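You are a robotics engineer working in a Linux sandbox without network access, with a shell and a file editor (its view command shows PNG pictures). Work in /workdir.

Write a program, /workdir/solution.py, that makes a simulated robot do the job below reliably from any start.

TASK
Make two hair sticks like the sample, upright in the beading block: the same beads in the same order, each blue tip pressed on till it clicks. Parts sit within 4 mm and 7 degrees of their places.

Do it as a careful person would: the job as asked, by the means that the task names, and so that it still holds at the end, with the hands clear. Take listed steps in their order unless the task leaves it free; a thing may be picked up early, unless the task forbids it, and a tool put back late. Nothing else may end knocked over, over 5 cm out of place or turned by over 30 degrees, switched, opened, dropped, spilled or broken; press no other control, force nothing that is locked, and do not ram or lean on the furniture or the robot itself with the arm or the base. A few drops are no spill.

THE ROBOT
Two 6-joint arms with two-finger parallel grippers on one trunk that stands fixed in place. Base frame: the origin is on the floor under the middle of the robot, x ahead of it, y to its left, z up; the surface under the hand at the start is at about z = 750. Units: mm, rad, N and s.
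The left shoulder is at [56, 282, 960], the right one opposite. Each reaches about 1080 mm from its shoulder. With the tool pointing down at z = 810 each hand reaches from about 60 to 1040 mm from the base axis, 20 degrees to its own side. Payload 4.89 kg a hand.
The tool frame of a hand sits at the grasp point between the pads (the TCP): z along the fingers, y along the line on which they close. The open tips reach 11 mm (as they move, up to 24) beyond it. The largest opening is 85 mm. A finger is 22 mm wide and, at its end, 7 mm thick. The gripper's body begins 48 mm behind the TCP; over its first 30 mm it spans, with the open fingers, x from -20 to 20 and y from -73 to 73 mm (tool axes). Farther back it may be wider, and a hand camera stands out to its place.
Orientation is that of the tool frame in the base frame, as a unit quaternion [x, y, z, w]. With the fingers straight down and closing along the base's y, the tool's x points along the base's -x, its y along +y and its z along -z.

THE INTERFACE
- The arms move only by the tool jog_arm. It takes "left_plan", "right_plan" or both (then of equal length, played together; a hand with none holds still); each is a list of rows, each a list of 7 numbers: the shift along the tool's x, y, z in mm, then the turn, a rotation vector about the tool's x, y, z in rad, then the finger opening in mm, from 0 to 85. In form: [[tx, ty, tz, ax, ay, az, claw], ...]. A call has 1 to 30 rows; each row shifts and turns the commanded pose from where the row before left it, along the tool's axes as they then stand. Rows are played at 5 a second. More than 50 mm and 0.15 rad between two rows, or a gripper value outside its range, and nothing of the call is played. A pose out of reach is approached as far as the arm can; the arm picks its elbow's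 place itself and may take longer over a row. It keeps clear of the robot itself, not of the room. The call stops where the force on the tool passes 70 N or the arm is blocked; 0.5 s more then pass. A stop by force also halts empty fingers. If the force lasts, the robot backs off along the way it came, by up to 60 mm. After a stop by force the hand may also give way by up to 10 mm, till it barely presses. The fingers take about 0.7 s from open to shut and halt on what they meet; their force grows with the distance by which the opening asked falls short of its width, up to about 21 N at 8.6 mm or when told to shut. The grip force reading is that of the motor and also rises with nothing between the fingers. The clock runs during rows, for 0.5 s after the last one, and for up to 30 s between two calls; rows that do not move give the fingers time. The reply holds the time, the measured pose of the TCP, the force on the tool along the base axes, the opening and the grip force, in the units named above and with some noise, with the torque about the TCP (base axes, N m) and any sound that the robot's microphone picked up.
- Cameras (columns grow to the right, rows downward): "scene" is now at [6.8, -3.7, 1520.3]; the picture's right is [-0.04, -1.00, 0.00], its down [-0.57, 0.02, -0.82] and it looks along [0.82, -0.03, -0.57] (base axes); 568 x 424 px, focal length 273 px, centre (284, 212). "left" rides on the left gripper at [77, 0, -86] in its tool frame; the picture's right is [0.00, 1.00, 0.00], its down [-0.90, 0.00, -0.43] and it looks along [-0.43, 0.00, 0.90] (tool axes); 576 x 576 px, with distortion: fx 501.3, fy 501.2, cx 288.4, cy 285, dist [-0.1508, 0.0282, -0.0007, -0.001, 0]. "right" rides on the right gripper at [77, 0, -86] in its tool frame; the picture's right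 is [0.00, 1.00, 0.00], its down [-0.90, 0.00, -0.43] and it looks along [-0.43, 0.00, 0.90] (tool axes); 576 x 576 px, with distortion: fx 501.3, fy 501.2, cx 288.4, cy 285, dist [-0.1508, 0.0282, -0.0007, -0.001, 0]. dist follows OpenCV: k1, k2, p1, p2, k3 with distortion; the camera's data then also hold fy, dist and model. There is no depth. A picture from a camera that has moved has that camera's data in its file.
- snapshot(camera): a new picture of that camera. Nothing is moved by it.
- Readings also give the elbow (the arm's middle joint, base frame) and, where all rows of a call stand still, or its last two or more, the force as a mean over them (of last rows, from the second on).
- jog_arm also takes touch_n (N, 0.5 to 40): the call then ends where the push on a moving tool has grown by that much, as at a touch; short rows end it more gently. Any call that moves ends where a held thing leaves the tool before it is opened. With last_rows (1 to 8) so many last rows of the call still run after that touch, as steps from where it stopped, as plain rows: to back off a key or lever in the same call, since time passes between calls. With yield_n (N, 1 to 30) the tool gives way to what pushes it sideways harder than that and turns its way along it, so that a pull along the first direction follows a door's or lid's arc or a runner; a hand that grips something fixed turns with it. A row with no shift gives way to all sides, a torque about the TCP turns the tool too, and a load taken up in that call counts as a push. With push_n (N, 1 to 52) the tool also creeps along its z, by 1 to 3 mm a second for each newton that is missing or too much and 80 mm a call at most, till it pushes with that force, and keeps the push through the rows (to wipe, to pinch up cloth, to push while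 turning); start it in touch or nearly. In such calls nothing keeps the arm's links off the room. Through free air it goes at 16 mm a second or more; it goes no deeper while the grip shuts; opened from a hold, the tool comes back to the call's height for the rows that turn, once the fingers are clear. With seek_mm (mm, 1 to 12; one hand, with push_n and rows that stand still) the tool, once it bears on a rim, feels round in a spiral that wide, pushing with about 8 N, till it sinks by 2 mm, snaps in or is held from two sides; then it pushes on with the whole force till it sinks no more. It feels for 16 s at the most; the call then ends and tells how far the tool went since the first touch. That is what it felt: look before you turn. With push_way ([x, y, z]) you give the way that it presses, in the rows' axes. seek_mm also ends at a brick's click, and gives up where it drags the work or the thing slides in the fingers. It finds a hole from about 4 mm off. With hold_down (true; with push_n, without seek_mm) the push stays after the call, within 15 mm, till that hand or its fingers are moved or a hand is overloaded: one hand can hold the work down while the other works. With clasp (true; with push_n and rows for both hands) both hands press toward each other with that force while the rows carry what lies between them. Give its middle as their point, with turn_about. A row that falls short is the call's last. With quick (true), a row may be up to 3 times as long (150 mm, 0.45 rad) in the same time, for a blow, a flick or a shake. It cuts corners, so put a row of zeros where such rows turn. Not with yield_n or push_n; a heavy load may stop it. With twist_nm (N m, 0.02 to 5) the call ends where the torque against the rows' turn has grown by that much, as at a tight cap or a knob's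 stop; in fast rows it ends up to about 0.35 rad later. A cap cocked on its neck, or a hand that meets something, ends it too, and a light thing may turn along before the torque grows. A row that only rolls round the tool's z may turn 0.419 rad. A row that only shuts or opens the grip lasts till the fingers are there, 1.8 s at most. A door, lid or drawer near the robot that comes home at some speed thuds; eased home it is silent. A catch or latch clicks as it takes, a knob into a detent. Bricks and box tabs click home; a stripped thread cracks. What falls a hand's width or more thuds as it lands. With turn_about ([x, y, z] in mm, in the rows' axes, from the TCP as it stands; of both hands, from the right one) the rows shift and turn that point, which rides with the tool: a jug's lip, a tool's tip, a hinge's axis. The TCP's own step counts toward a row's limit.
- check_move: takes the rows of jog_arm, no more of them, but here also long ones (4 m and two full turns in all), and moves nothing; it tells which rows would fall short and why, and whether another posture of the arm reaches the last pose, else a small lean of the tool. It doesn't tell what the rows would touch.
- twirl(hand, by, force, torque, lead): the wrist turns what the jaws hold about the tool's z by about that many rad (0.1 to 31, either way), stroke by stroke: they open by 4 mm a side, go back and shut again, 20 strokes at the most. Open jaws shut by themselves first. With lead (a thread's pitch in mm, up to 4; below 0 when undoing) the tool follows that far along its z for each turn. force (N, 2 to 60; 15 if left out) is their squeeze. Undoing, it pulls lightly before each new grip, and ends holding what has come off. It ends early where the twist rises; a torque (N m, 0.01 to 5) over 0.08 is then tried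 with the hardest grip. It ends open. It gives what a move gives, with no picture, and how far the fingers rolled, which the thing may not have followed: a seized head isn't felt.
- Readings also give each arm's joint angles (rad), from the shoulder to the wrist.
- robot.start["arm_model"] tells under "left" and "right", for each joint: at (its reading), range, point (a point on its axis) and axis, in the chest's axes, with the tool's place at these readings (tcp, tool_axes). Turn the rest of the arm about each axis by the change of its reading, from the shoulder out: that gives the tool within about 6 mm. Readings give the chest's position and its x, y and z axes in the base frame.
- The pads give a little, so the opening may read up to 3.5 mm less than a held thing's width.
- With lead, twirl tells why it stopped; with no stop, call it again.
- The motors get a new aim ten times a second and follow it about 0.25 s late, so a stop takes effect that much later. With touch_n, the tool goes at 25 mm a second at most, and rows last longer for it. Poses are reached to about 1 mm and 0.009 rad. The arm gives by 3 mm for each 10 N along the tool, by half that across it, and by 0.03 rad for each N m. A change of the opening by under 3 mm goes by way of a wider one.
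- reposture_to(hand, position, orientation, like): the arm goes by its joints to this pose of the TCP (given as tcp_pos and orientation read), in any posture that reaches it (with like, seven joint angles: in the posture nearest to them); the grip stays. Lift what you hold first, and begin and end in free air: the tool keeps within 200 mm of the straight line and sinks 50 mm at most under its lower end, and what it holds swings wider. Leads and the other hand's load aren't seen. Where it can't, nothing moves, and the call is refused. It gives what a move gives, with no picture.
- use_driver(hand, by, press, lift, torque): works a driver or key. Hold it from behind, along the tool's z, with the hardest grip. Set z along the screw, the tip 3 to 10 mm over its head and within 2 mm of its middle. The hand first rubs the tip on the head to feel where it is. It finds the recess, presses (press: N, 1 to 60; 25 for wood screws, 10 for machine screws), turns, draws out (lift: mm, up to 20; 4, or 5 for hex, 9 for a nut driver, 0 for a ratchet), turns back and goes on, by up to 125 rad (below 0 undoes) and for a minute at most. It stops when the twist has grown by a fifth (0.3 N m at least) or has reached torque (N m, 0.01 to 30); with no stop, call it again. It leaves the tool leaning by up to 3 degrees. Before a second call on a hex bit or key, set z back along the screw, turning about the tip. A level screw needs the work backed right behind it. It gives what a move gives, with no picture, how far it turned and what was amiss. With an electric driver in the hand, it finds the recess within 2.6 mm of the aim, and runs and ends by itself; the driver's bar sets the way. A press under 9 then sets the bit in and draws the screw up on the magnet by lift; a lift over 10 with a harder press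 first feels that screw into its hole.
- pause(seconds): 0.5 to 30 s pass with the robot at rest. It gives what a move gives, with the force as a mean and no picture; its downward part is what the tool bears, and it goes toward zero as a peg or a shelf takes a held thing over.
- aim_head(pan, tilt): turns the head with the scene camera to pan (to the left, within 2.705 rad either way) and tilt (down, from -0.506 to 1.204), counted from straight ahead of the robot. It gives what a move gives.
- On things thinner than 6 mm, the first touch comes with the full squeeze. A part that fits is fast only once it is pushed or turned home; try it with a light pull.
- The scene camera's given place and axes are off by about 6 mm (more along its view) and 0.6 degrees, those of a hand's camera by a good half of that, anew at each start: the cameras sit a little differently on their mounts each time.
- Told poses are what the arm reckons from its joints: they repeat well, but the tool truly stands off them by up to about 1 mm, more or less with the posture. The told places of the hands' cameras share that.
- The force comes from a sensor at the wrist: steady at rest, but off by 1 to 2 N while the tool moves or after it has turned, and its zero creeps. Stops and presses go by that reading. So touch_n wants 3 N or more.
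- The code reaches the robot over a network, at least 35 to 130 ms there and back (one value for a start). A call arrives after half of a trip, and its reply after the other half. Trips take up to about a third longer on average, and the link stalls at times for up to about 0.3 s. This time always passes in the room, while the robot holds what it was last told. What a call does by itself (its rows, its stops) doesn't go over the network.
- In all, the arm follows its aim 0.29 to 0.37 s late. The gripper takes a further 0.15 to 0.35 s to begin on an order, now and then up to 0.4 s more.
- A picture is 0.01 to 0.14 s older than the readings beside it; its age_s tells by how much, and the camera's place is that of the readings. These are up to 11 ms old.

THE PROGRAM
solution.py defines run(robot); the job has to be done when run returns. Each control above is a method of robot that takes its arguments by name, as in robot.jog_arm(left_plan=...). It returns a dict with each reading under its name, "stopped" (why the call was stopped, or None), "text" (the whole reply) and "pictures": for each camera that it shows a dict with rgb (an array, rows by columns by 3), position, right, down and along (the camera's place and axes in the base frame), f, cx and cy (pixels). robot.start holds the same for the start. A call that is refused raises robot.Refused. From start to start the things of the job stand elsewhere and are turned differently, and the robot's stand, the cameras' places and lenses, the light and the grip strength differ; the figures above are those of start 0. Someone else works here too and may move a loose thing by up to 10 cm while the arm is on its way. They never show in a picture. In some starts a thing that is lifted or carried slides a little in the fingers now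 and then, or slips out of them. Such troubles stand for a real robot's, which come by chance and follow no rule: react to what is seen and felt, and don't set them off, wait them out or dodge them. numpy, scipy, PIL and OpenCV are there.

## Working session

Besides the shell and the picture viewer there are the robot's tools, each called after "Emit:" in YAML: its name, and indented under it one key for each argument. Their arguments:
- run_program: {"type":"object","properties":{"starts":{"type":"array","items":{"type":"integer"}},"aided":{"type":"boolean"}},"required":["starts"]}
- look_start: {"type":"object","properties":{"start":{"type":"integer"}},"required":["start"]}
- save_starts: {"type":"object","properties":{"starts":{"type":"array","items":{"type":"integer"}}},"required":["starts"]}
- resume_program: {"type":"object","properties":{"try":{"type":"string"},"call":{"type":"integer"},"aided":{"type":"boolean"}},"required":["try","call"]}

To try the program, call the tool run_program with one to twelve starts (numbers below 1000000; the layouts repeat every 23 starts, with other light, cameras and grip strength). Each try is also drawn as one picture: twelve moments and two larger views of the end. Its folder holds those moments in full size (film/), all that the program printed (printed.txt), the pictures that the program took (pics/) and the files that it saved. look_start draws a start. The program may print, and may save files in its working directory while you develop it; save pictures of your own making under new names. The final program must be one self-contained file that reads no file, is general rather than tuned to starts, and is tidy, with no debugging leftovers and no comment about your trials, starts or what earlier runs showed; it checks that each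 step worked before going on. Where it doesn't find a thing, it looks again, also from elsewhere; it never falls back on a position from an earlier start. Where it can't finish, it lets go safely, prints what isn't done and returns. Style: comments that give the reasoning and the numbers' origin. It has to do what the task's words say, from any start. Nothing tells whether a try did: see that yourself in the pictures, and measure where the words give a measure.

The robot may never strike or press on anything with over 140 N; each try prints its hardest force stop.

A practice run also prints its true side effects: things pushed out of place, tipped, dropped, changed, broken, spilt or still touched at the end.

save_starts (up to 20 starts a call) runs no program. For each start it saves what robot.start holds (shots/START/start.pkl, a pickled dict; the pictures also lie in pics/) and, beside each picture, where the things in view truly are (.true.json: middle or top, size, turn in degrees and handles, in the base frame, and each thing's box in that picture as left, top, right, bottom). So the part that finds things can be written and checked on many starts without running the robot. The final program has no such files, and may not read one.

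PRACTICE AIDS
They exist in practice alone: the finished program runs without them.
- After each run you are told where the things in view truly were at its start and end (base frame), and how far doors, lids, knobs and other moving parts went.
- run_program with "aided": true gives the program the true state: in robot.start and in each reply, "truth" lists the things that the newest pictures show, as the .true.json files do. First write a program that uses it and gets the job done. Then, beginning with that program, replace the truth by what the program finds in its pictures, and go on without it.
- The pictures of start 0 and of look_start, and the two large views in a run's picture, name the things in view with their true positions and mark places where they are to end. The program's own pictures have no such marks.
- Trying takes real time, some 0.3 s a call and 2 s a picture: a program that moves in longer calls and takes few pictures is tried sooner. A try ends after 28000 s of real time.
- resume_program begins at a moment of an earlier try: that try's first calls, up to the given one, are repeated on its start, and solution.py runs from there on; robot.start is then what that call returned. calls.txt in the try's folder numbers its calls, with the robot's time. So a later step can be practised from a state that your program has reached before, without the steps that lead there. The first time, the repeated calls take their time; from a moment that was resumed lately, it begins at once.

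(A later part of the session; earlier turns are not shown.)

```bash
cd /workdir && cat src/h_plan.py src/j_job.py
```

```text
# ---------------------------------------------------------------------------
# Choosing how to hold a thing, and how to put it in place
# ---------------------------------------------------------------------------
@dataclass
class Station:
    """A hole of the block, with what stands in it."""
    hole: np.ndarray
    built: list = field(default_factory=list)  # kinds, from the stick up
    name: str = ""
    in_doubt: bool = False  # the next part was brought here, and may or may not be in place

    @property
    def beads(self):
        return [kind for kind in self.built if kind in BEADS]

    @property
    def mouth(self):
        """Where the next thing's lower end begins to go in or on."""
        return at_height(self.hole, PIN_Z if self.built else BLOCK_Z)

    @property
    def depth(self):
        """How far down it goes from there."""
        return PIN_Z - STACK_Z - sum(kind.length for kind in self.beads) if self.built else HOLE_DEPTH


@dataclass
class Grasp:
    arm: Arm
    position: np.ndarray
    axes: np.ndarray
    opening: float
    width: float
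    held: Part  # in the tool frame
    final: bool  # whether the part can go in place as it is then held

    LIFT = 36.0

    @property
    def above(self):
        return self.position + self.LIFT * across(UP, self.axes[:, 1])


@dataclass
class Delivery:
    axes: np.ndarray
    lookouts: np.ndarray  # two tool positions from which the mouth is seen past the fingers
    depth: float  # how far the hand can follow the thing down


def in_tool(part, position, axes):
    return Part(part.kind, (part.centre - position) @ axes, part.axis @ axes)


def righted(axes, held):
    """The tool axes nearest to the given ones that bring a held part upright."""
    axis = axes @ held.axis
    return turn(unit(np.cross(axis, UP)) * np.arccos(np.clip(axis[..., 2:], -1, 1))) @ axes


def over(mouth, axes, held):
    """The tool's position with the held part's lower end at a mouth."""
    return mouth - axes @ held.at(-held.kind.length / 2)


def plan_delivery(arm, terrain, station, held):
    """From which side to bring a held part to a station; None if it cannot be done."""
    if abs(held.axis[1]) > 0.5:  # held by its ends
        return None
    lean = np.arctan2(held.axis[0], -held.axis[2])
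    closing = heading(np.arange(0, 360, 6) * DEG)
    axes = righted(tool_axes(closing, np.full(len(closing), lean)), held)
    start = over(station.mouth, axes, held)
    # The flatter the hand lies, the farther it must draw back to see the pin over its fingers.
    back = 0 if held.kind is STICK else 36 + 75 * max(lean - 38 * DEG, 0)
    behind = start + 14 * UP - back * across(axes[..., 2], UP)
    lookouts = np.stack([behind + 30 * closing, behind - 30 * closing], 1)
    hand = hand_points(2 * held.kind.radius, 2 * held.kind.radius + SLACK)
    good = np.all([arm.can_stand(terrain, position, axes, hand, 8)
                   for position in (lookouts[:, 0], lookouts[:, 1], start + 14 * UP, start)], 0)
    depths = np.linspace(0, station.depth + 3, 9)
    free = np.cumprod([arm.can_stand(terrain, start - depth * UP, axes, hand, 8) for depth in depths[1:]], 0)
    depth = depths[free.sum(0)]
    cost = arm.effort(start + 14 * UP, axes) - depth / 25
    cost[~good | (depth < min(station.depth, 40 if held.kind is STICK else 16))] = np.inf
    best = np.argmin(cost)
    return Delivery(axes[best], lookouts[best], depth[best]) if cost[best] < np.inf else None


def grips(part):
    """Tool axes for gripping a part, and the lean at which each then holds it upright (NaN: by its ends)."""
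    round_it = circle(np.zeros(3), part.axis, 1.0, 48)[:-1]
    if abs(part.axis[2]) < 0.99:  # the two level directions must be among them
        level = unit(np.cross(part.axis, UP))
        round_it = turn(np.outer(np.arange(0, 360, 7.5) * DEG, part.axis)) @ level
    closing = np.concatenate([round_it] + [[part.axis, -part.axis]] * (part.kind is not STICK))
    which, lean = grid(np.flatnonzero(abs(closing[:, 2]) < np.sin(32 * DEG)), np.arange(-46, 47, 4) * DEG)
    axes = tool_axes(closing[which], lean)
    axis = part.axis @ axes
    if part.kind in BEADS:  # either end may be on top
        axis *= np.where(axis[:, 2:] > 0, -1, 1)
    return axes, axis, np.where(abs(axis[:, 1]) > 0.5, np.nan, np.arctan2(axis[:, 0], -axis[:, 2]))


def plan_grasp(arms, terrain, part, station, station_terrain):
    """The best way to take a part, or None. If need be it is one that only serves to set it down anew."""
    variants = [(part, part.kind.grip)]
    if part.kind is STICK:  # by the shaft or the pin
        variants += [(part, height) for height in (0, 40, -25, 60, -50)]
    else:  # a little askew; the pads will square it up
        variants += [(replace(part, axis=unit(axis)), part.kind.grip) for axis in circle(part.axis, part.axis, 0.18, 6)[1:]]
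    for variant, height in variants:
        if grasp := best_grasp(arms, terrain, variant, height, station, station_terrain):
            return grasp
    return None


def best_grasp(arms, terrain, part, height, station, station_terrain):
    """The best grasp of a part at a height above its centre, or None."""
    kind, spot = part.kind, part.at(height)
    axes, held_axes, upright_lean = grips(part)
    by_ends = np.isnan(upright_lean)
    widths = np.where(by_ends, kind.length, 2 * np.interp(height, *kind.profile.T))
    # A stick goes in with the camera under the hand, where it sees the point. At 38 degrees
    # the other way the camera looks right down a bead's bore, and measures its place best.
    ideal, least, most = np.array((-46, -66, -40) if kind is STICK else (38, 20, 66)) * DEG
    final = (upright_lean > least) & (upright_lean < most) & (height == kind.grip)
    base_cost = (np.where(final, 5 * (upright_lean - ideal) ** 2, 4.0) + 1.5 * by_ends + 3 * abs(axes[:, 2, 1])
                 + ~final * (1 + axes[:, 2, 2]))

    # A leaning pad reaches down to a low part with one corner only. Take as much of the pad as there is room for.
    cost, positions, openings = np.full(len(axes), np.inf), np.zeros((len(axes), 3)), np.zeros(len(axes))
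    for width, (slack, margin, tightness) in itertools.product(set(widths), ((SLACK, 3, 0), (8, 2, 0.5), (5, 1, 1.5))):
        some = np.flatnonzero(widths == width)
        tips = np.concatenate([box_points(hand_boxes(width + gap)[0], 3) for gap in (0, slack)])
        offsets = placed(tips, np.zeros(3), axes[some]).astype(np.float32)
        for inset, corner in itertools.product((6, 4.5, 3.5, 2.8, 2.2), (0, 0.5, 1)):
            on_pad = np.zeros((len(some), 3)) + (0, 0, finger_reach(width) - inset)
            on_pad[:, 0] = -np.sign(axes[some, 2, 0]) * corner * (PAD_HALF_WIDTH - inset - 0.5)
            tool = np.where(by_ends[some, None], part.centre, spot) - dot(axes[some], on_pad[:, None])
            price = base_cost[some] + tightness + 8 / inset ** 2 + 0.1 * corner
            better = price < cost[some]
            better[better] = terrain.headroom(offsets[better] + tool[better, None], margin).min(1) > 0.7
            for table, value in ((cost, price), (positions, tool), (openings, np.full(len(some), width + slack))):
                table[some[better]] = value[better]

    options = []
    for arm, opening, (margin, tightness) in itertools.product(arms, set(openings) - {0}, ((6, 0), (2, 1.5))):
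        some = np.flatnonzero(openings == opening)
        some = some[arm.can_stand(terrain, positions[some], axes[some], hand_points(opening, fingertips=False), margin)]
        above = positions[some] + Grasp.LIFT * across(UP, axes[some, :, 1])
        some = some[arm.can_stand(terrain, above, axes[some], hand_points(opening), margin)]
        prices = cost[some] + tightness + arm.effort(positions[some], axes[some]) + 0.3 * arm.parked
        options += [(price + extra, arm, k, extra == 0 and final[k])
                    for price, k in zip(prices, some) for extra in (0, 4)]

    deliverable = {}
    for _, arm, k, direct in sorted(options, key=lambda option: option[0]):
        held = replace(in_tool(part, positions[k], axes[k]), axis=held_axes[k])
        key = arm, np.round(upright_lean[k] / (2 * DEG))
        if direct and key not in deliverable:
            deliverable[key] = plan_delivery(arm, station_terrain, station, held) is not None
        if not direct or deliverable[key]:
            return Grasp(arm, positions[k], axes[k], openings[k], widths[k], held, direct)
    return None


def plan_set_down(arm, terrain, spots):
    """A pose that leaves the held part at one of some free spots, well placed for the next grip."""
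    held = arm.held
    facing, lean = grid(np.arange(0, 360, 10) * DEG, np.arange(-46, 47, 2) * DEG)
    axes = tool_axes(heading(facing), lean)
    axis = axes @ held.axis
    tilt = np.arccos(np.clip(abs(axis[:, 2]) if held.kind in BEADS else axis[:, 2], -1, 1)) / DEG
    centre_height = held.kind.extent(axis, -UP)
    fingers = placed(box_points(hand_boxes(arm.gap)[0], 40) - held.centre, np.zeros(3), axes)
    drop = np.maximum(1 - fingers[..., 2].min(1) - centre_height, 0)
    for spot in spots:
        # Standing is best. A lying thing is gripped from its upper end, so that end should face the arm.
        lying = 2.5 + abs(tilt - 90) / 5 - axis @ across(arm.shoulder - spot, UP)
        positions = spot + (centre_height + drop)[:, None] * UP - axes @ held.centre
        cost = (lying if held.kind is STICK else np.minimum(lying, tilt / 6)) + drop / 1.5 + arm.effort(positions, axes)
        good = (arm.can_stand(terrain, positions, axes, hand_points(arm.gap + SLACK, fingertips=False), 4)
                & arm.can_stand(terrain, positions + Grasp.LIFT * UP, axes, arm.bulk, 4)
                & (terrain.headroom(placed(held.surface[::5], positions, axes), 8).min(1) > -0.5)
                & (cost < cost.min() + 1.2))
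        if good.any():
            best = np.flatnonzero(good)[np.argmin(cost[good])]
            return positions[best], axes[best]
    raise Setback(f"there is no free spot for the {held.kind.name}")


# ---------------------------------------------------------------------------
# Handling the parts
# ---------------------------------------------------------------------------
TOUCH = 4.0  # N; the force reading is off by up to 2 N while the tool moves
SNAP, HARDEST_PRESS = 10.0, 28.0  # N: what a tip needs to go on, and what it gets at the most


def check_hold(arm):
    if arm.shut:
        raise Setback(f"the {arm.held.kind.name} has slipped out of the fingers")


def let_go(arm):
    arm.held = None
    arm.set_claw(arm.gap + SLACK)


def pick(bench, part, station):
    """Take a part off the table and lift it a little. Returns the grasp."""
    kind = part.kind
    grasp = plan_grasp(bench.arms, bench.terrain(without=part), part, station, bench.terrain(without=station))
    if grasp is None:
        part.credit = 0.21  # so that its twin, if there is one, is tried next
        raise Setback(f"there is no room to grip the {kind.name} at {part.centre.round()}")
    arm = grasp.arm
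    bench.take_turn(arm)
    arm.travel(bench.terrain(), grasp.above, grasp.axes, grasp.opening)
    # A last look: it may have been moved meanwhile, and from here the camera's errors matter least.
    seen = refind(part, arm.look())
    shift = seen.centre - part.centre
    if (seen.credit < 0.15 and seen.clarity < 1.5) or norm(shift) > 3.5:
        raise Setback(f"the {kind.name} is no longer where it was")
    target, up = grasp.position + shift, unit(grasp.above - grasp.position)
    if arm.line(target + 5 * up, step=4, touch_n=TOUCH) or arm.line(target, step=1.2, touch_n=TOUCH):
        if (arm.position - target) @ up > 2:
            arm.line(grasp.above)
            raise Setback(f"the fingers met something above the {kind.name}")
        arm.line(arm.position + up)  # they grazed the ground, and need room to close
    centre = in_tool(seen, arm.position, arm.axes).centre * (1, 0, 1)  # the fingers will centre it
    arm.set_claw(0)
    gap = arm.gap
    if not -3.5 < gap - grasp.width < 2:  # the pads give by up to 3.5 mm
        arm.set_claw(grasp.opening)
        arm.line(grasp.above)
        raise Setback(f"the fingers closed to {gap:.1f} mm, which is not the {kind.name}")
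    arm.held = replace(grasp.held, centre=centre)
    bench.loose.remove(part)
    arm.line(grasp.above + shift, step=10)
    check_hold(arm)
    return grasp


def set_down(bench):
    """Put the held part on a free spot of the board."""
    arm, terrain = bench.holder, bench.terrain()
    seen = fit_held(arm.held, [arm.look()])
    if seen.clarity > 1:
        arm.held = seen
    position, axes = plan_set_down(arm, terrain, bench.free_spots(arm, terrain))
    arm.travel(terrain, position + Grasp.LIFT * UP, axes)
    if not arm.line(position + 4 * UP, step=4, touch_n=TOUCH):
        arm.line(position - 2 * UP, step=0.8, touch_n=TOUCH)
    check_hold(arm)
    held = arm.held
    bench.loose.append(Part(held.kind, arm.position + arm.axes @ held.centre, arm.axes @ held.axis, 9, 1))
    let_go(arm)
    arm.line(position + Grasp.LIFT * UP)


def sight_mouth(station, views):
    """Where pictures show a station's hole, or the end of its pin."""
    if not station.built:
        holes, clarities = zip(*[fit_hole(view, station.hole) for view in views])
        if min(clarities) < 0.5 or norm(holes[0] - holes[-1]) > 3:
            raise Setback("the hole is not to be seen")
        return np.mean(holes, 0)
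    pin, _ = fit_pin(views, station.hole, station.beads)
    if pin.clarity < 0.8:
        raise Setback("the pin is not to be seen")
    return pin.at(PIN_END.length / 2)


def line_up(bench, station):
    """Bring the held part upright to 3 mm above a station. Returns the mouth and how deep the hand can go."""
    arm, terrain, round_about = bench.holder, bench.terrain(), bench.terrain(without=station)
    name = arm.held.kind.name
    plan = plan_delivery(arm, round_about, station, arm.held)
    if plan is None:
        raise Setback(f"the {name} cannot be brought to its place as it is held")
    # Part and mouth are seen in the same pictures, with the tool turned as it will
    # stay, so the errors of the camera and of the arm cancel.
    views = []
    for lookout in sorted(plan.lookouts, key=lambda lookout: norm(lookout - arm.position)):
        arm.travel(terrain, lookout, plan.axes)
        views.append(arm.look())
    mouth = sight_mouth(station, views)
    axes = plan.axes
    for _ in range(4):
        check_hold(arm)
        seen = fit_held(arm.held, views[-1:])
        if seen.clarity < 0.9:
            raise Setback(f"the {name} is not clearly seen in the fingers")
        arm.held = seen
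        if (axes @ seen.axis)[2] < np.cos(1 * DEG if seen.kind is STICK else 4 * DEG):
            axes = righted(axes, seen)
        position = over(mouth + 3 * UP, axes, seen)
        if norm((position - arm.aim[0])[:2]) < 0.8 and np.allclose(axes, arm.aim[1], atol=0.03):
            return mouth, plan.depth
        ends = position - np.outer([-8, plan.depth], UP)
        if not arm.can_stand(round_about, ends, np.array([axes] * 2), hand_points(arm.gap + SLACK), 3).all():
            raise Setback(f"the {name} has turned too far in the fingers")
        arm.line(position + 8 * UP, axes, step=12)
        arm.line(position, step=4, touch_n=TOUCH)
        views.append(arm.look())
    raise Setback(f"the {name} keeps sliding in the fingers")


def lower(arm, mouth, depth, step, touch=TOUCH):
    """Lower the held part until it is `depth` past a mouth or meets something. Returns how far it got."""
    level = over(mouth, arm.axes, arm.held)
    arm.line(level - depth * UP, step=step, touch_n=touch)
    return level[2] - arm.position[2]


def slide_in(arm, mouth, depth):
    """Lower the held stick into a hole, or the held bead down a pin. True if it went in."""
    reached = lower(arm, mouth, 9, 1.0)
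    if reached > 6:
        reached = lower(arm, mouth, depth, 3.0)
    return reached > (25 if arm.held.kind is STICK else 6)  # from there its own weight takes it home


def press_home(arm):
    """Press the held tip down until it has snapped on and bears on the beads. True if the snap was heard."""
    free, snapped = arm.force[2], False
    # The arm gives by 3 mm for each 10 N, so the aim must go well past the seat.
    for _ in range(14):
        arm.line(arm.aim[0] - 1.5 * UP, step=0.8)
        snapped |= any(sound in arm.reply["text"] for sound in ("snap", "click"))
        if arm.force[2] - free > (SNAP if snapped else HARDEST_PRESS) or arm.shut:
            break
    arm.line(arm.position)  # takes the load off
    return snapped


def put_in_place(bench, station):
    """Put the held part on a station and let go of it."""
    arm = bench.holder
    kind = arm.held.kind
    mouth, depth = line_up(bench, station)
    clear = over(mouth + 14 * UP, arm.axes, arm.held)
    if kind is TIP:
        lower(arm, mouth, -1, 1.0)
        placed_well = press_home(arm)
    else:
        placed_well = slide_in(arm, mouth, min(depth, station.depth - 2))
    if placed_well or arm.shut:
        station.in_doubt = True
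        let_go(arm)
    arm.line(clear, step=10)
    if arm.held:
        raise Setback(f"the {kind.name} did not go in place")


def has_arrived(bench, station, kind):
    """Whether pictures show a part of a kind in place, on top of what a station had before."""
    top = at_height(station.hole, PIN_Z)
    views = bench.side_views(top)
    if kind is TIP:
        return fit_upright_tip(views, top).genuine
    pin, last = fit_pin(views, station.hole, station.beads + [kind] * (kind in BEADS))
    return pin.clarity > 1.0 if kind is STICK else last.clarity > 1.6


# ---------------------------------------------------------------------------
# The job
# ---------------------------------------------------------------------------
def insist(bench, tries, step, *arguments):
    """Carry out a step, with some more tries after setbacks."""
    for attempt in range(1, tries + 1):
        try:
            outcome = step(*arguments)
            bench.setbacks = 0
            return outcome
        except Setback as setback:
            bench.setbacks += 1
            if attempt == tries or isinstance(setback, Missing):
                raise
            print(f"Trying again: {setback}.")


def note_loss(bench):
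    """If a part has slipped out of the fingers, open them and look where it fell."""
    arm = bench.holder
    if arm and arm.shut:
        kind, place = arm.held.kind, arm.position
        for station in bench.stations:  # it may have dropped right in place
            station.in_doubt |= norm((station.hole - place)[:2]) < 30
        let_go(arm)
        bench.look_round(place, kind)


def add(bench, station, kind):
    """Get a part of a kind and put it on a station, going on from whatever an earlier try has left."""
    note_loss(bench)
    if bench.holder and bench.setbacks % 2 == 0:  # this hold keeps failing
        set_down(bench)
    if not (station.in_doubt and has_arrived(bench, station, kind)):
        station.in_doubt = False
        for _ in range(4):
            if not bench.holder and not pick(bench, bench.locate(kind), station).final:
                set_down(bench)
        if not bench.holder:
            raise Setback(f"the {kind.name} does not come to lie well")
        put_in_place(bench, station)
        if not has_arrived(bench, station, kind):
            raise Setback(f"the {kind.name} is not seen in its place")
    station.built.append(kind)
    station.in_doubt = False


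def bring_forward(bench):
    """Move those parts into the open that standing sticks would shut in."""
    station = Station(bench.stations[0].hole, [STICK])
    settled = [part for part in bench.loose if part.kind is STICK]
    note_loss(bench)
    for _ in range(20):
        if bench.holder:
            set_down(bench)
            settled.append(bench.loose[-1])
        guess = next((part for part in bench.loose if part not in settled and part.genuine
                      and norm(part.centre - bench.on_jig(50, 0)) < 140), None)
        if guess is None:
            return
        settled.append(guess)
        grasp = plan_grasp(bench.arms, bench.terrain(without=guess, finished=True), guess, station, bench.terrain())
        if not (grasp and grasp.final) and (part := bench.examine(guess)):
            pick(bench, part, station)


def faults(bench, station, order):
    """What pictures show to be wrong with a finished stick."""
    top = at_height(station.hole, bench.sample[2])
    tip, beads = read_stick(bench.side_views(top), top)
    if beads != order:
        raise Setback("its beads are seen as: " + ", ".join(kind.name for kind in beads))
    if tip.centre[2] > top[2] + 3:
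        raise Setback("its tip stands higher than the sample's")


def withdraw(bench):
    """End with empty hands, well clear of everything."""
    note_loss(bench)
    if bench.holder:
        set_down(bench)
    for arm in sorted(bench.arms, key=lambda arm: arm.other.parked):
        bench.take_turn(arm)


def run(robot):
    bench = Bench(robot)
    undone = {}
    try:
        insist(bench, 3, bench.set_up)
        insist(bench, 3, bench.survey)
        order = insist(bench, 4, bench.read_sample)
        print("The sample, from the collar up:", ", ".join(kind.name for kind in order))
        try:
            insist(bench, 6, bring_forward, bench)
        except Setback as setback:
            print(f"Going on: {setback}.")
        steps = [(station, STICK) for station in bench.stations]
        steps += itertools.product(bench.stations, order + [TIP])
        for station, kind in steps:
            if station.name not in undone:
                try:
                    insist(bench, 3, withdraw, bench) if bench.holder else None
                    insist(bench, 10, add, bench, station, kind)
                    if kind is TIP:
                        insist(bench, 3, faults, bench, station, order)
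                except Setback as setback:
                    undone[station.name] = setback
    except Setback as setback:
        undone["both"] = setback
    try:
        insist(bench, 3, withdraw, bench)
    except Setback as setback:
        undone["clearing the hands"] = setback
    for what, why in undone.items():
        print(f"Not done: {what}: {why}.")
    if not undone:
        print("Both hair sticks stand finished in the block.")
```

```bash
cd /workdir && cat src/d_block.py src/e_parts.py
```

```text
# ---------------------------------------------------------------------------
# The block, and the cameras' calibration on it
# ---------------------------------------------------------------------------
LIGHT_WOOD = np.array([1.08, 1.0, 0.79])  # the block's red : green : blue


def is_light_wood(rgb):
    """Generous, since a camera's colour cast is worth some 10 % in each channel."""
    green = rgb[..., 1:2]
    return (abs(rgb - green * LIGHT_WOOD) < 0.19 * green * LIGHT_WOOD).all(-1) & (rgb[..., 1] > 70)


def spot_holes(view):
    """Roughly where a picture shows two dark spots in light wood, a hole's pitch apart; or None."""
    x, y = np.meshgrid(np.arange(350.0, 1150), np.arange(-550.0, 550), indexing="ij")
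    points = np.stack([x, y, np.full_like(x, BLOCK_Z)], -1)
    top = view.colours(points)
    grey, wood = top.mean(-1), (is_light_wood(top) & view.shows(points)).astype(np.float32)
    radius = np.hypot(*np.mgrid[-18:19, -18:19])
    ring = ((radius > 10) & (radius <= 18)).astype(np.float32)
    ring /= ring.sum()
    darkness = 1 - blur(grey, 2) / (cv2.filter2D(grey, -1, ring) + 1)
    peaks = (darkness == cv2.dilate(darkness, np.ones((15, 15)))) & (cv2.filter2D(wood, -1, ring) > 0.8)
    pairs = []
    for a, b in itertools.combinations(np.argwhere(peaks & (darkness > 0.25)), 2):
        between = np.linspace(a, b, 12)[2:-2].astype(int)
        if abs(norm(a - b) - HOLE_PITCH) < 7 and wood[tuple(between.T)].all():
            pairs.append((darkness[tuple(a)] + darkness[tuple(b)], points[tuple(a)], points[tuple(b)]))
    return np.array(max(pairs, key=lambda pair: pair[0])[1:]) if pairs else None


def fit_hole(view, near):
    """The centre of a hole's mouth, from both rims of its countersink, and how clear they are."""
    centre = np.array(near, float)
    for width, spread in ((1.2, 2.0), (0.4, 0.5)):
        def score(centres):
            rims = np.stack([circle(centres - depth * UP, UP, radius, 40) for radius, depth in HOLE_RIMS])
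            edge = Edge(view, rims, max(width * view.scale(centre), 1))
            return edge.mean(edge.strength).mean(0)
        centre, clarity = climb(score, centre, [spread, spread, 0], 5)
    return centre, clarity


def see_holes(view):
    """The centres of both holes, the right one first; None unless both are clear."""
    spots = spot_holes(view)
    if spots is None:
        return None
    holes, clarities = zip(*[fit_hole(view, spot) for spot in sorted(spots, key=lambda spot: spot[1])])
    return np.array(holes) if min(clarities) > 0.75 else None  # an open hole gets 1 to 2


def solve_mount(seen):
    """Solve for a camera's seat on the hand and the holes' true places together.

    `seen` holds (view, the two holes as that view has them). A wrong seat makes
    the holes seem to wander as the hand turns.
    """
    pixels = [view.project(holes) for view, holes in seen]

    def holes_of(guess):
        return np.c_[guess[6:10].reshape(2, 2), [guess[10]] * 2]

    def misfit(guess):
        # Each term is divided by its expected error; the seat's are the robot's specification.
        terms = [guess[:3] / 3.0, guess[3:6] / (0.35 * DEG), [(guess[10] - BLOCK_Z) / 0.7],
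                 [(norm(guess[6:8] - guess[8:10]) - HOLE_PITCH) / 0.05]]
        for (view, holes), found in zip(seen, pixels):
            view.set_mount(guess[:6])
            terms.append((view.project(holes_of(guess)) - found).ravel() / view.scale(holes[0]) / 0.2)
        return np.concatenate(terms)

    first = np.mean([holes for _, holes in seen], 0)[:, :2].ravel()
    solved = least_squares(misfit, np.r_[np.zeros(6), first, BLOCK_Z], loss="soft_l1", x_scale="jac")
    return solved.x[:6], holes_of(solved.x), 0.2 * solved.fun[8:].std()


# ---------------------------------------------------------------------------
# Beads, tips and sticks: their shapes, and fitting these to pictures
# ---------------------------------------------------------------------------
@dataclass(eq=False)
class Kind:
    """A kind of part: a body of revolution in one colour."""
    name: str
    colour: np.ndarray
    profile: np.ndarray  # (height above the centre, radius)
    bored_ends: tuple = ()  # 1 is the upper end, -1 the lower
    dots: np.ndarray = None  # the colour of the dots round its waist
    grip: float = 0.0  # the height at which it is widest, and is held

    @property
    def radius(self):
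        return self.profile[:, 1].max()

    @property
    def length(self):
        return np.ptp(self.profile[:, 0])

    def extent(self, axes, directions):
        """How far the body reaches from its centre in some directions."""
        along = dot(directions, axes)
        sideways = np.sqrt(np.maximum(dot(directions, directions) - along ** 2, 0))
        return (np.stack([along, sideways], -1) @ self.profile.T).max(-1)


def bead(name, colour, dots, width, length):
    """Every bead is a barrel whose flat faces are three quarters as wide as its waist."""
    level = np.linspace(-1, 1, 9)
    return Kind(name, colour, np.c_[level * length / 2, (1 - level ** 2 / 4) * width / 2], (1, -1), dots)


BEADS = [bead("red bead", RED, YELLOW, 20, 14), bead("white bead", WHITE, BLUE, 24, 10),
         bead("green bead", GREEN, WHITE, 18, 15), bead("yellow bead", YELLOW, RED, 15, 12)]
TIP = Kind("blue tip", BLUE, np.array([(-9.5, 5.7), (-6.5, 6.6), (-2.9, 7.0), (1.0, 6.6), (3.8, 5.7),
                                       (6.7, 4.1), (9.5, 1.3)]), (-1,), grip=-2.5)
STICK = Kind("stick", BROWN, np.array([(0, 1.3), (6, 2.3), (36, 4.0), (94, 4.0), (97, 6.8), (109.9, 6.8),
                                       (110, 2.5), (169, 2.5)]) - (STICK_LENGTH / 2, 0), grip=20.0)
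# Three convex pieces of a stick, which fix its place lengthwise.
POINT = Kind("point", BROWN, np.array([(-3, 1.3), (3, 2.3)]))
COLLAR = Kind("collar", BROWN, np.array([(-8, 4.0), (-5, 6.8), (7.4, 6.8), (8, 6.2)]))
PIN_END = Kind("pin", BRASS, np.array([(-4, 2.5), (2.4, 2.5), (4, 1.3)]))
BORE_RIMS = [(4.1, 0.0, 0.25), (2.85, 1.2, 0.5)]  # the countersink's edges: radius, depth, weight in a fit


@dataclass(eq=False)
class Part:
    """A thing's pose. The axis runs toward the end that is to be on top; a bead's runs either way."""
    kind: Kind
    centre: np.ndarray
    axis: np.ndarray
    clarity: float = 0.0  # see match
    credit: float = 0.0  # see judged

    @property
    def promise(self):
        """How sure it is that this is a part. Much is white, so a white bead must show its bore or dots too."""
        return (self.clarity - (1.8 if self.kind.colour is WHITE else 0.6)) * np.clip(self.credit, 0, 0.6)

    @property
    def genuine(self):
        """In close pictures beads and tips promise 0.35 to 1.3, sticks 0.25 to 0.6."""
        return self.promise > 0.19

    def overlaps(self, other):
        return self.kind is other.kind and norm((self.centre - other.centre)[:2]) < max(13, self.kind.length / 5)

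    def at(self, height):
        """The point on the axis that far above the centre."""
        return self.centre + np.multiply.outer(height, self.axis)

    @property
    def surface(self):
        """Points all over the part."""
        heights = np.linspace(-0.5, 0.5, int(self.kind.length / 2.5) + 1) * self.kind.length
        radii = np.interp(heights, *self.kind.profile.T)
        return circle(self.at(heights), self.axis, radii[:, None, None], 16).reshape(-1, 3)

    @property
    def bottom(self):
        return self.centre[2] - self.kind.extent(self.axis, -UP)

    @property
    def top(self):
        return self.centre[2] + self.kind.extent(self.axis, UP)


def outline(kind, view, centres, axes):
    """A part's silhouette for a stack of poses, as closed curves with the part on their left."""
    distance = norm(centres - view.place)
    sight = (centres - view.place) / distance[:, None]
    lengthwise = across(axes + 1e-6, sight)
    plane = np.stack([lengthwise, np.cross(lengthwise, sight)], 1)
    normals, rays = (heading(np.linspace(0, 2 * np.pi, count))[:, :2] for count in (33, 37))
    # The tangent planes pass through the camera, so they lean toward it.
    tangents = kind.extent(axes[:, None], normals @ plane - (sight * kind.radius / distance[:, None])[:, None])
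    reach = (tangents[:, None] / np.maximum(rays @ normals.T, 1e-3)).min(-1)
    return centres[:, None] + reach[..., None] * (rays @ plane)


def match(kind, views, centres, axes, width):
    """How well poses of a part explain the pictures, seen `width` mm to each side of its edges."""
    if kind is STICK:
        return (0.75 * match_stick(views, centres + STICK_LENGTH / 2 * axes, axes, width, STICK_LENGTH, [])
                + 0.25 * match(POINT, views, centres - (STICK_LENGTH - POINT.length) / 2 * axes, axes, width))
    total = 0
    for view in views:
        pixels = max(width * view.scale(centres[0]), 0.8)
        edge = Edge(view, outline(kind, view, centres, axes), pixels)
        total += edge.mean(edge.strength + 2 * edge.step(kind.colour))
        toward = unit(view.place - centres)
        end = np.sign(dot(axes, toward))
        open_to_view = np.isin(end, kind.bored_ends) * np.clip(2 * abs(dot(axes, toward)) - 0.6, 0, 1)
        for radius, depth, weight in BORE_RIMS:
            rim = circle(centres + (end * (kind.length / 2 - depth))[:, None] * axes, axes, radius, 16)
            edge = Edge(view, rim, pixels)
            total += weight * open_to_view * edge.mean(edge.strength - 0.7)  # a missing bore counts against
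        if kind.dots is not None:
            waist = circle(centres, axes, kind.radius, 48)
            facing = np.clip(2 * dot(unit(waist - centres[:, None]), toward[:, None]) - 0.7, 0, 1)
            on_dot = sample(view.soft(0.7 * view.scale(centres[0]), kind.dots), view.project(waist))
            total += 12 * (facing * on_dot).mean(-1)
    return total / len(views)


def uppermost(beads):
    """The kind of the last thing on a pin, and how far its centre lies under the pin's end."""
    last = beads[-1] if beads else COLLAR
    return last, STICK_LENGTH - COLLAR_END - sum(kind.length for kind in beads) + last.length / 2


def match_stick(views, ends, axes, width, length, beads):
    """As match, for the last `length` mm of a stick whose pin ends at `ends`."""
    last, depth = uppermost(beads)
    total = match(last, views, ends - depth * axes, axes, max(width, 0.6 * bool(beads)))  # beads have some play
    if not views[0].of_held_part:  # a held stick's pin runs out of the picture
        total = total / 2 + match(PIN_END, views, ends - PIN_END.length / 2 * axes, axes, width)
    depths = np.linspace(2, length - 1, 24)
    radii = np.interp(STICK_LENGTH / 2 - depths, *STICK.profile.T)[:, None]
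    spine = ends[:, None] - depths[:, None] * axes[:, None]
    for view, side in itertools.product(views, (1, -1)):
        aside = side * unit(np.cross(axes, ends - view.place))[:, None]
        edge = Edge(view, spine + radii * aside, max(width * view.scale(ends[0]), 0.8))
        step = np.where(depths[1:] < STICK_LENGTH - COLLAR_END, edge.step(BRASS), edge.step(BROWN))
        total += edge.mean(edge.strength + side * step) / (2 * len(views))
    return total / 2.5


def refine(part, views, width, shift, swing, rounds=6, expected=None):
    """Improve a pose that may be off by about `shift` mm and `swing` rad.

    What the pictures leave open is settled by the expected pose, if there is one.
    """
    first = across(np.array([0.8, 0.59, 0.11]), part.axis)
    sideways = np.array([first, np.cross(part.axis, first)])

    def score(trials):
        centres, axes = trials[:, :3], unit(part.axis + trials[:, 3:] @ sideways)
        fits = match(part.kind, views, centres, axes, width)
        if expected is not None:
            fits -= 0.06 * (np.log1p((norm(centres - expected.centre) / 1.5) ** 2)
                            + np.log1p((norm(axes - expected.axis) / 0.08) ** 2))
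        return fits

    best, clarity = climb(score, [*part.centre, 0, 0], [*np.broadcast_to(shift, 3), swing, swing], rounds, 100)
    return Part(part.kind, best[:3], unit(part.axis + best[3:] @ sideways), clarity)


def judged(part, views):
    """The part with its credit: how clearly its colour fills its outline and ends there.

    True parts get 0.4 to 1, painted look-alikes about 0.
    """
    values = []
    for view in views:
        if part.kind is STICK:  # judged by its pin, since its wood is much like the table's
            colour, hubs = BRASS, part.at(np.linspace(COLLAR_END + 8, STICK_LENGTH - 3, 30) - STICK_LENGTH / 2)
            spokes = np.outer([1, -1] * 15, PIN_END.radius * unit(np.cross(part.axis, part.centre - view.place)))
        else:
            colour, hubs = part.kind.colour, part.centre
            spokes = outline(part.kind, view, part.centre[None], part.axis[None])[0] - hubs
        inside = np.concatenate([hubs + 0.6 * spokes, hubs + 0.75 * spokes])
        outside = hubs + spokes + 1.6 * unit(spokes)
        if view.shows(inside).mean() > 0.7 and view.shows(outside).mean() > 0.3:
            inner, outer = (sample(view.soft(0.7, colour), view.project(points[view.shows(points)]))
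                            for points in (inside, outside))
            values.append(np.percentile(inner, 25) - np.percentile(outer, 65))
    boost = 2 if part.kind.colour is WHITE else 1  # the grey board is itself half white
    return replace(part, credit=boost * float(np.median(values or [0])))


def fit_part(kind, views, near, thorough=True):
    """The pose of a part that lies within a few mm of a place, however it is turned."""
    rank = np.arange(300) + 0.5  # directions spread evenly along a spiral; a bead needs only the upper half
    rise = 1 - rank / (150 if kind is TIP else 300)
    axes = heading(2.4 * rank) * np.sqrt(1 - rise ** 2)[:, None] + rise[:, None] * UP
    scores = match(kind, views, np.tile(near, (len(axes), 1)), axes, 1.0)
    if not thorough:
        return judged(refine(Part(kind, near, axes[np.argmax(scores)]), views, 0.9, 1.0, 0.15, 4), views)
    starts = [UP, axes[np.argmax(scores - 100 * (abs(rise) > 0.08))]]  # standing and lying are likeliest
    for _ in range(3):
        closeness = axes @ np.transpose(starts)
        tried = (closeness if kind is TIP else abs(closeness)).max(1) > np.cos(30 * DEG)
        starts.append(axes[np.argmax(scores - 100 * tried)])
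    fits = [refine(refine(Part(kind, near, axis), views, 0.9, (0.8, 0.8, 1.8), 0.1, 4), views, 0.4, 0.25, 0.08, 4)
            for axis in starts]
    return judged(refine(max(fits, key=lambda fit: fit.clarity), views, 0.35, 0.15, 0.03), views)


def fit_held(expected, views):
    """The pose of a part in the fingers, in the tool frame. It may have slid from where it was."""
    views = [view.from_tool() for view in views]
    kind = expected.kind
    swing = 3 / kind.length
    # It can slide between the pads, and pivot about the line on which they close.
    along, aside, angle = grid(np.arange(-9, 10, 1.5), [0] if kind is STICK else np.arange(-9, 10, 1.5),
                               np.arange(-0.3, 0.3, 0.01) if kind is STICK else np.arange(-0.8, 0.9, 0.2))
    axes = turn(np.outer(angle, (0, 1, 0))) @ expected.axis
    pivot = ((0, 0, 19) - expected.centre) @ expected.axis
    centres = expected.at(pivot + along) + np.outer(aside, np.cross(expected.axis, (0, 1, 0))) - pivot * axes
    best = np.argmax(match(kind, views, centres, axes, 1.0))
    slid = refine(Part(kind, centres[best], axes[best]), views, 0.8, 0.6, swing / 2, 4, expected)
    fits = [refine(start, views, 0.35, 0.4, swing / 3, 9, expected) for start in (expected, slid)]
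    fit = max(fits, key=lambda fit: fit.clarity)
    if kind is STICK:  # all depends on its point
        fit.clarity = min(fit.clarity, match(POINT, views, fit.at([(POINT.length - kind.length) / 2]),
                                             fit.axis[None], 0.4)[0])
    return fit


def refind(part, view):
    """The part as one more picture shows it: shifted sideways at the most."""
    for width, shift in ((0.9, 1.0), (0.4, 0.3)):
        part = refine(part, [view], width, (shift, shift, 0), 0)
    return judged(part, [view])


def fit_pin(views, hole, beads):
    """The end of the pin that stands in a hole, and the last thing on it, as parts."""
    pivot = hole - 5 * UP  # the stick rocks about the hole's narrow mouth
    expected = end = at_height(hole, PIN_Z)
    for width, spread in ((1.0, 1.5), (0.35, 0.35)):
        def score(ends):
            bare = PIN_Z - STACK_Z - sum(kind.length for kind in beads)
            return (match_stick(views, ends, unit(ends - pivot), width, bare, beads)
                    - 0.04 * np.log1p((norm(ends - expected) / 1.5) ** 2))
        end, clarity = climb(score, end, [spread] * 3, 6)
    axis = unit(end - pivot)
    last, depth = uppermost(beads)
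    pin = Part(PIN_END, end - PIN_END.length / 2 * axis, axis, clarity)
    return pin, refine(Part(last, end - depth * axis, axis), views, 0.5, 0.3, 0, 3)


def fit_upright_tip(views, near):
    """The tip that sits on a stick within a centimetre or so of a place."""
    tip = Part(TIP, near, UP)
    for width, shift in ((2.5, 6.0), (0.9, 1.2), (0.4, 0.3)):
        tip = refine(tip, views, width, shift, 0)
    return judged(tip, views)


# ---------------------------------------------------------------------------
# Finding things in pictures
# ---------------------------------------------------------------------------
def patches(view, colour):
    """Convex outlines of patches of a colour, for strict and for lax ideas of that colour."""
    alike = view.soft(0.7, colour) * view.unhidden
    for threshold in np.arange(0.3, 0.96, 0.06):
        mask = (alike > threshold).astype(np.uint8)
        for contour in cv2.findContours(mask, cv2.RETR_LIST, cv2.CHAIN_APPROX_SIMPLE)[0]:
            if cv2.contourArea(contour, oriented=True) < -40:  # neither a speck nor a hole's edge
                yield cv2.convexHull(contour)


def blobs(kind, view, z):
    """Pixels of compact patches that have a kind's colour and, at the level z, its size."""
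    found = []
    for hull in patches(view, kind.colour):
        moments = cv2.moments(hull)
        pixel = np.array([moments["m10"], moments["m01"]]) / moments["m00"]
        radius = kind.radius * view.scale(view.on_plane(pixel, z))
        size = moments["m00"] / (np.pi * radius ** 2)
        if 0.5 < size < 1.9 and cv2.minEnclosingCircle(hull)[1] < 1.75 * radius:
            found.append((abs(size - 1.05), pixel, radius))
    kept = []
    for _, pixel, radius in sorted(found, key=lambda blob: blob[0]):
        if all(norm(pixel - other) > radius for other in kept):
            kept.append(pixel)
    return kept


def triangulate(views, pixels):
    """The point nearest to the rays of a pixel in each view."""
    rays = [unit(view.on_plane(pixel, 0) - view.place) for view, pixel in zip(views, pixels)]
    squares = [np.eye(3) - np.outer(ray, ray) for ray in rays]
    return np.linalg.solve(sum(squares), sum(square @ view.place for square, view in zip(squares, views)))


def sightings(kind, views, low, high):
    """Places between two levels where patches of a kind's colour line up in two pictures or more."""
    middle = (low + high) / 2
    seen = [(view, pixel) for view in views for pixel in blobs(kind, view, low)]
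    found = []
    for (view_a, a), (view_b, b) in itertools.combinations(seen, 2):
        if view_a is not view_b and norm(view_a.on_plane(a, middle) - view_b.on_plane(b, middle)) < (high - low) / 2:
            place = triangulate([view_a, view_b], [a, b])
            agree = {view: pixel for view, pixel in seen if norm(view.project(place) - pixel) < 3 * view.scale(place)}
            if len(agree) > 1:
                found.append((len(agree), triangulate(agree, agree.values())))
    kept = []
    for _, place in sorted(found, key=lambda sighting: -sighting[0]):
        if low < place[2] < high and all(norm((place - other)[:2]) > kind.radius for other in kept):
            kept.append(place)
    return kept


def lying_sticks(views):
    """Sticks, found by their brass pins."""
    pin = STICK_LENGTH - COLLAR_END
    sticks, tried = [], []
    for view in views:
        for hull in patches(view, BRASS):
            corners = view.on_plane(hull[:, 0], BOARD_Z + 10)
            middle, sides, angle = cv2.minAreaRect(corners[:, :2].astype(np.float32))
            middle = at_height(middle, BOARD_Z + 10)
            showing = [v for v in views if v.shows(corners).all()]
            if (abs(max(sides) - pin) > 12 or min(sides) > 9 or len(showing) < 2
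                    or any(norm(middle - other) < 12 for other in tried)):
                continue
            tried.append(middle)
            along = heading(np.radians(angle + 90 * (sides[1] > sides[0])))
            way, rise = grid((1, -1), np.arange(-16, 30, 2))
            axes = np.outer(way, along)
            centres = middle + np.outer(rise, unit(view.place - middle)) - COLLAR_END / 2 * axes
            best = np.argmax(match(STICK, showing, centres, axes, 1.5))
            rough = refine(Part(STICK, centres[best], axes[best]), showing, 1.2, 1.5, 0.04, 8)
            sticks.append(judged(refine(rough, showing, 0.45, 0.4, 0.008, 8), showing))
    return sticks


def loose_parts(kind, views, jig, thorough):
    """Whatever may be a part of a kind, lying on the table or on the jig."""
    if kind is STICK:
        return lying_sticks(views)
    parts = []
    for place in sightings(kind, views, TABLE_Z - 6, BLOCK_Z + 22):
        showing = [view for view in views if view.shows(place)]
        if showing and jig.headroom(place, 6) < 26:
            parts.append(fit_part(kind, showing, place, thorough))
    return parts


def read_stick(views, place):
    """The tip of an upright beaded stick near a place, and the beads under it from the bottom up."""
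    tip = fit_upright_tip(views, place)
    if not tip.genuine:
        raise Setback(f"no blue tip is seen near {place.round()}")
    beads, level = [], tip.at(-TIP.length / 2)
    while True:
        alike = {kind: [] for kind in BEADS}
        for kind, view in itertools.product(BEADS, views):
            waist = circle(level - 0.5 * kind.length * UP, UP, kind.radius, 48)
            waist = waist[(waist - level) @ across(view.place - level, UP) > 0.6 * kind.radius]
            band = np.concatenate([waist - 2.5 * UP, waist, waist + 2.5 * UP])
            alike[kind].append(np.median(likeness(kind.colour, view.colours(band))))
        kind = max(BEADS, key=lambda kind: np.mean(alike[kind]))
        if np.mean(alike[kind]) < 0.25 or level[2] - kind.length < STACK_Z - 5:
            return tip, beads
        beads.insert(0, kind)
        level = level - kind.length * UP
```

```bash
cd /workdir && cat build.sh dev/rec.py dev/tr.sh dev/ed.py; ls; ls dev; ls tries 2>/dev/null | tail -20
```

```text
#!/bin/bash
# lib.py = the program proper; solution.py gets the dev files given as arguments appended
cd /workdir && cat src/*.py > dev/lib.py && if [ "$1" != lib ]; then cat src/*.py "$@" > solution.py; fi


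# ---- development recorder and tracer (not part of the final program)
import pickle as _pickle, time as _time, traceback as _tb, sys as _sys
np.set_printoptions(precision=2,suppress=True,linewidth=200)
_T=[]
def _say(*a): _T.append('[%d] '%len(_R.log)+' '.join(str(x) for x in a))
_N={'red bead':'barrel bead','white bead':'disc bead','green bead':'round bead','yellow bead':'small bead','blue tip':'pointed tip','stick':'hair stick'}
def _err(x):
    e=next((e for e in _R.log[::-1] if e[0]=='snapshot'),None)
    if not e or not e[3].get('truth'): return ''
    t=e[3]['truth']; t=t.get('things',[]) if isinstance(t,dict) else t; c,a=x.centre,x.axis
    if norm(c)<200: arm=[m for m in _ARMS if m.name==e[2]['camera']][0]; c,a=arm.position+arm.axes@c,arm.axes@a
    t=[y for y in t if y['name']==_N.get(x.kind.name) and 'centre' in y]
    if not t: return ''
    y=min(t,key=lambda y:norm(c-y['centre'])); return f" ERR={(c-y['centre']).round(1)} tilt {np.degrees(np.arccos(np.clip(a[2],-1,1))):.0f}/{y.get('tilt')}"
_ARMS=[]; _ai=Arm.__init__
def _ai2(s,*a): _ai(s,*a); _ARMS.append(s)
Arm.__init__=_ai2
def _f(x):
    if isinstance(x,Part): return f'{x.kind.name} c={x.centre} a={x.axis} cl={x.clarity:.2f} cr={x.credit:.2f}'+_err(x)
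    if isinstance(x,Grasp): return f'{x.arm.name} p={x.position} z={x.axes[:,2]} y={x.axes[:,1]} open={x.opening} final={x.final} held={x.held.centre} {x.held.axis}'
    if isinstance(x,Delivery): return f'z={x.axes[:,2]} depth={x.depth:.0f}'
    if isinstance(x,Kind): return x.name
    if isinstance(x,(tuple,list)): return '('+'; '.join(_f(y) for y in x)+')'
    return f'{x:.2f}' if isinstance(x,float) else str(x)
def _trace(owner,name,extra=None):
    f=owner[name] if isinstance(owner,dict) else getattr(owner,name)
    def g(*a,**k):
        t=_time.process_time()
        try: r=f(*a,**k)
        except Setback as e: _say(name,'SETBACK',e); raise
        _say(name,_f(r),extra(*a) if extra else '','%.1fs'%(_time.process_time()-t)); return r
    if isinstance(owner,dict): owner[name]=g
    else: setattr(owner,name,g)
for _n in 'plan_grasp fit_held fit_pin sight_mouth read_stick solve_mount set_down line_up fit_upright_tip has_arrived slide_in press_home refind'.split(): _trace(globals(),_n)
_trace(globals(),'lower',lambda a,*r:f'F={a.force} stopped={a.reply["stopped"]}')
_p0=pick
def pick(*a):
    g=_p0(*a); _say('pick',f'gap={g.arm.gap} held={g.arm.held.centre}'); return g
_print=print
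def print(*a): _say('PRINT',*a); _print('[%d]'%len(_R.log),*a)
_trace(Bench,'examine',lambda b,g:'guess '+_f(g))
_trace(Bench,'survey',lambda b:'\n   '+'\n   '.join(_f(p) for p in b.loose)+f'\n   sample {b.sample}')
_pg=plan_grasp; _dumps=[]
def plan_grasp(arms,terrain,part,station,st):
    g=_pg(arms,terrain,part,station,st)
    if (g is None or not g.final) and len(_dumps)<8:
        _dumps.append(1); np.savez_compressed('plan%d.npz'%len(_R.log),h=terrain.heights,sh=st.heights,kind=part.kind.name,c=part.centre,a=part.axis,hole=station.hole,built=[k.name for k in station.built])
    return g
class Rec:
    def __init__(s,robot):
        s._r=robot; s.start=robot.start; s.Refused=robot.Refused; s.log=[]
    def __getattr__(s,n):
        f=getattr(s._r,n)
        def g(**k):
            d=f(**k); fr=_sys._getframe(1); st=[]
            while fr and fr.f_code.co_name!='run': st.append(fr.f_code.co_name); fr=fr.f_back
            s.log.append((n,'/'.join(x for x in st[::-1] if x!='g'),k,{a:b if a!='pictures' else {c:{u:v for u,v in p.items() if u!='rgb'} for c,p in b.items()} for a,b in d.items()}))
            if d.get('stopped') and 'touch' not in d['stopped']: _say('STOPPED',s.log[-1][1],d['stopped'])
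            if 'heard' in d.get('text',''): _say('HEARD',s.log[-1][1],[l for l in d['text'].splitlines() if 'heard' in l])
            return d
        return g
_run=run
def run(robot):
    global _R
    _R=robot=Rec(robot); t=_time.process_time(); w=_time.strftime('%H:%M')
    try: _run(robot)
    except BaseException: print(_tb.format_exc()[-1500:])
    finally:
        print('calls',len(robot.log),'cpu %.0f'%(_time.process_time()-t),w,_time.strftime('%H:%M'))
        open('trace.txt','w').write('\n'.join(_T)+'\n')
        _pickle.dump((robot.log,{a:b for a,b in robot.start.items() if a!='pictures'},{a.name:(a.mount,a.balance) for a in _ARMS}),open('log.pkl','wb'))
#!/bin/bash
# tr.sh RUN from to [grep]
grep '^\[' /workdir/runs/$1/trace.txt | sed 's/ guess.*//; s/  */ /g; s/ [0-9.]*s$//; s/\(\.[0-9]\)[0-9]\( [-0-9. ]*\] a=\)/\1\2/; s/ (left hand).*//; s/ (right hand).*//; s/insist\///' | awk -F'[][]' -v a=$2 -v b=$3 '$2>=a && $2<=b' | grep -E "${4:-.}" | cut -c1-${W:-190}
def sub(f,a,b):
    p='/workdir/src/'+f if not f.startswith('/') else f
    s=open(p).read(); assert s.count(a)==1,(f,s.count(a),a[:60]); open(p,'w').write(s.replace(a,b))
def between(f,a,z,b):
    p='/workdir/src/'+f if not f.startswith('/') else f
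    s=open(p).read(); assert s.count(a)==1,(f,s.count(a),a[:60]); i=s.index(a); j=s.index(z,i) if z else len(s); open(p,'w').write(s[:i]+b+s[j:])
build.sh
dev
mont.py
pics
runs
shots
solution.py
src
start0
t1.py
alike.py
base.py
collect.py
data.py
ed.py
fake.py
geo.py
kin.py
lib.py
mini.py
mini2.py
mounts.pkl
rec.py
replay.py
show.py
t_cal.py
t_fit.py
t_held.py
t_relief.py
t_shape.py
t_stick.py
t_survey.py
tr.sh
```

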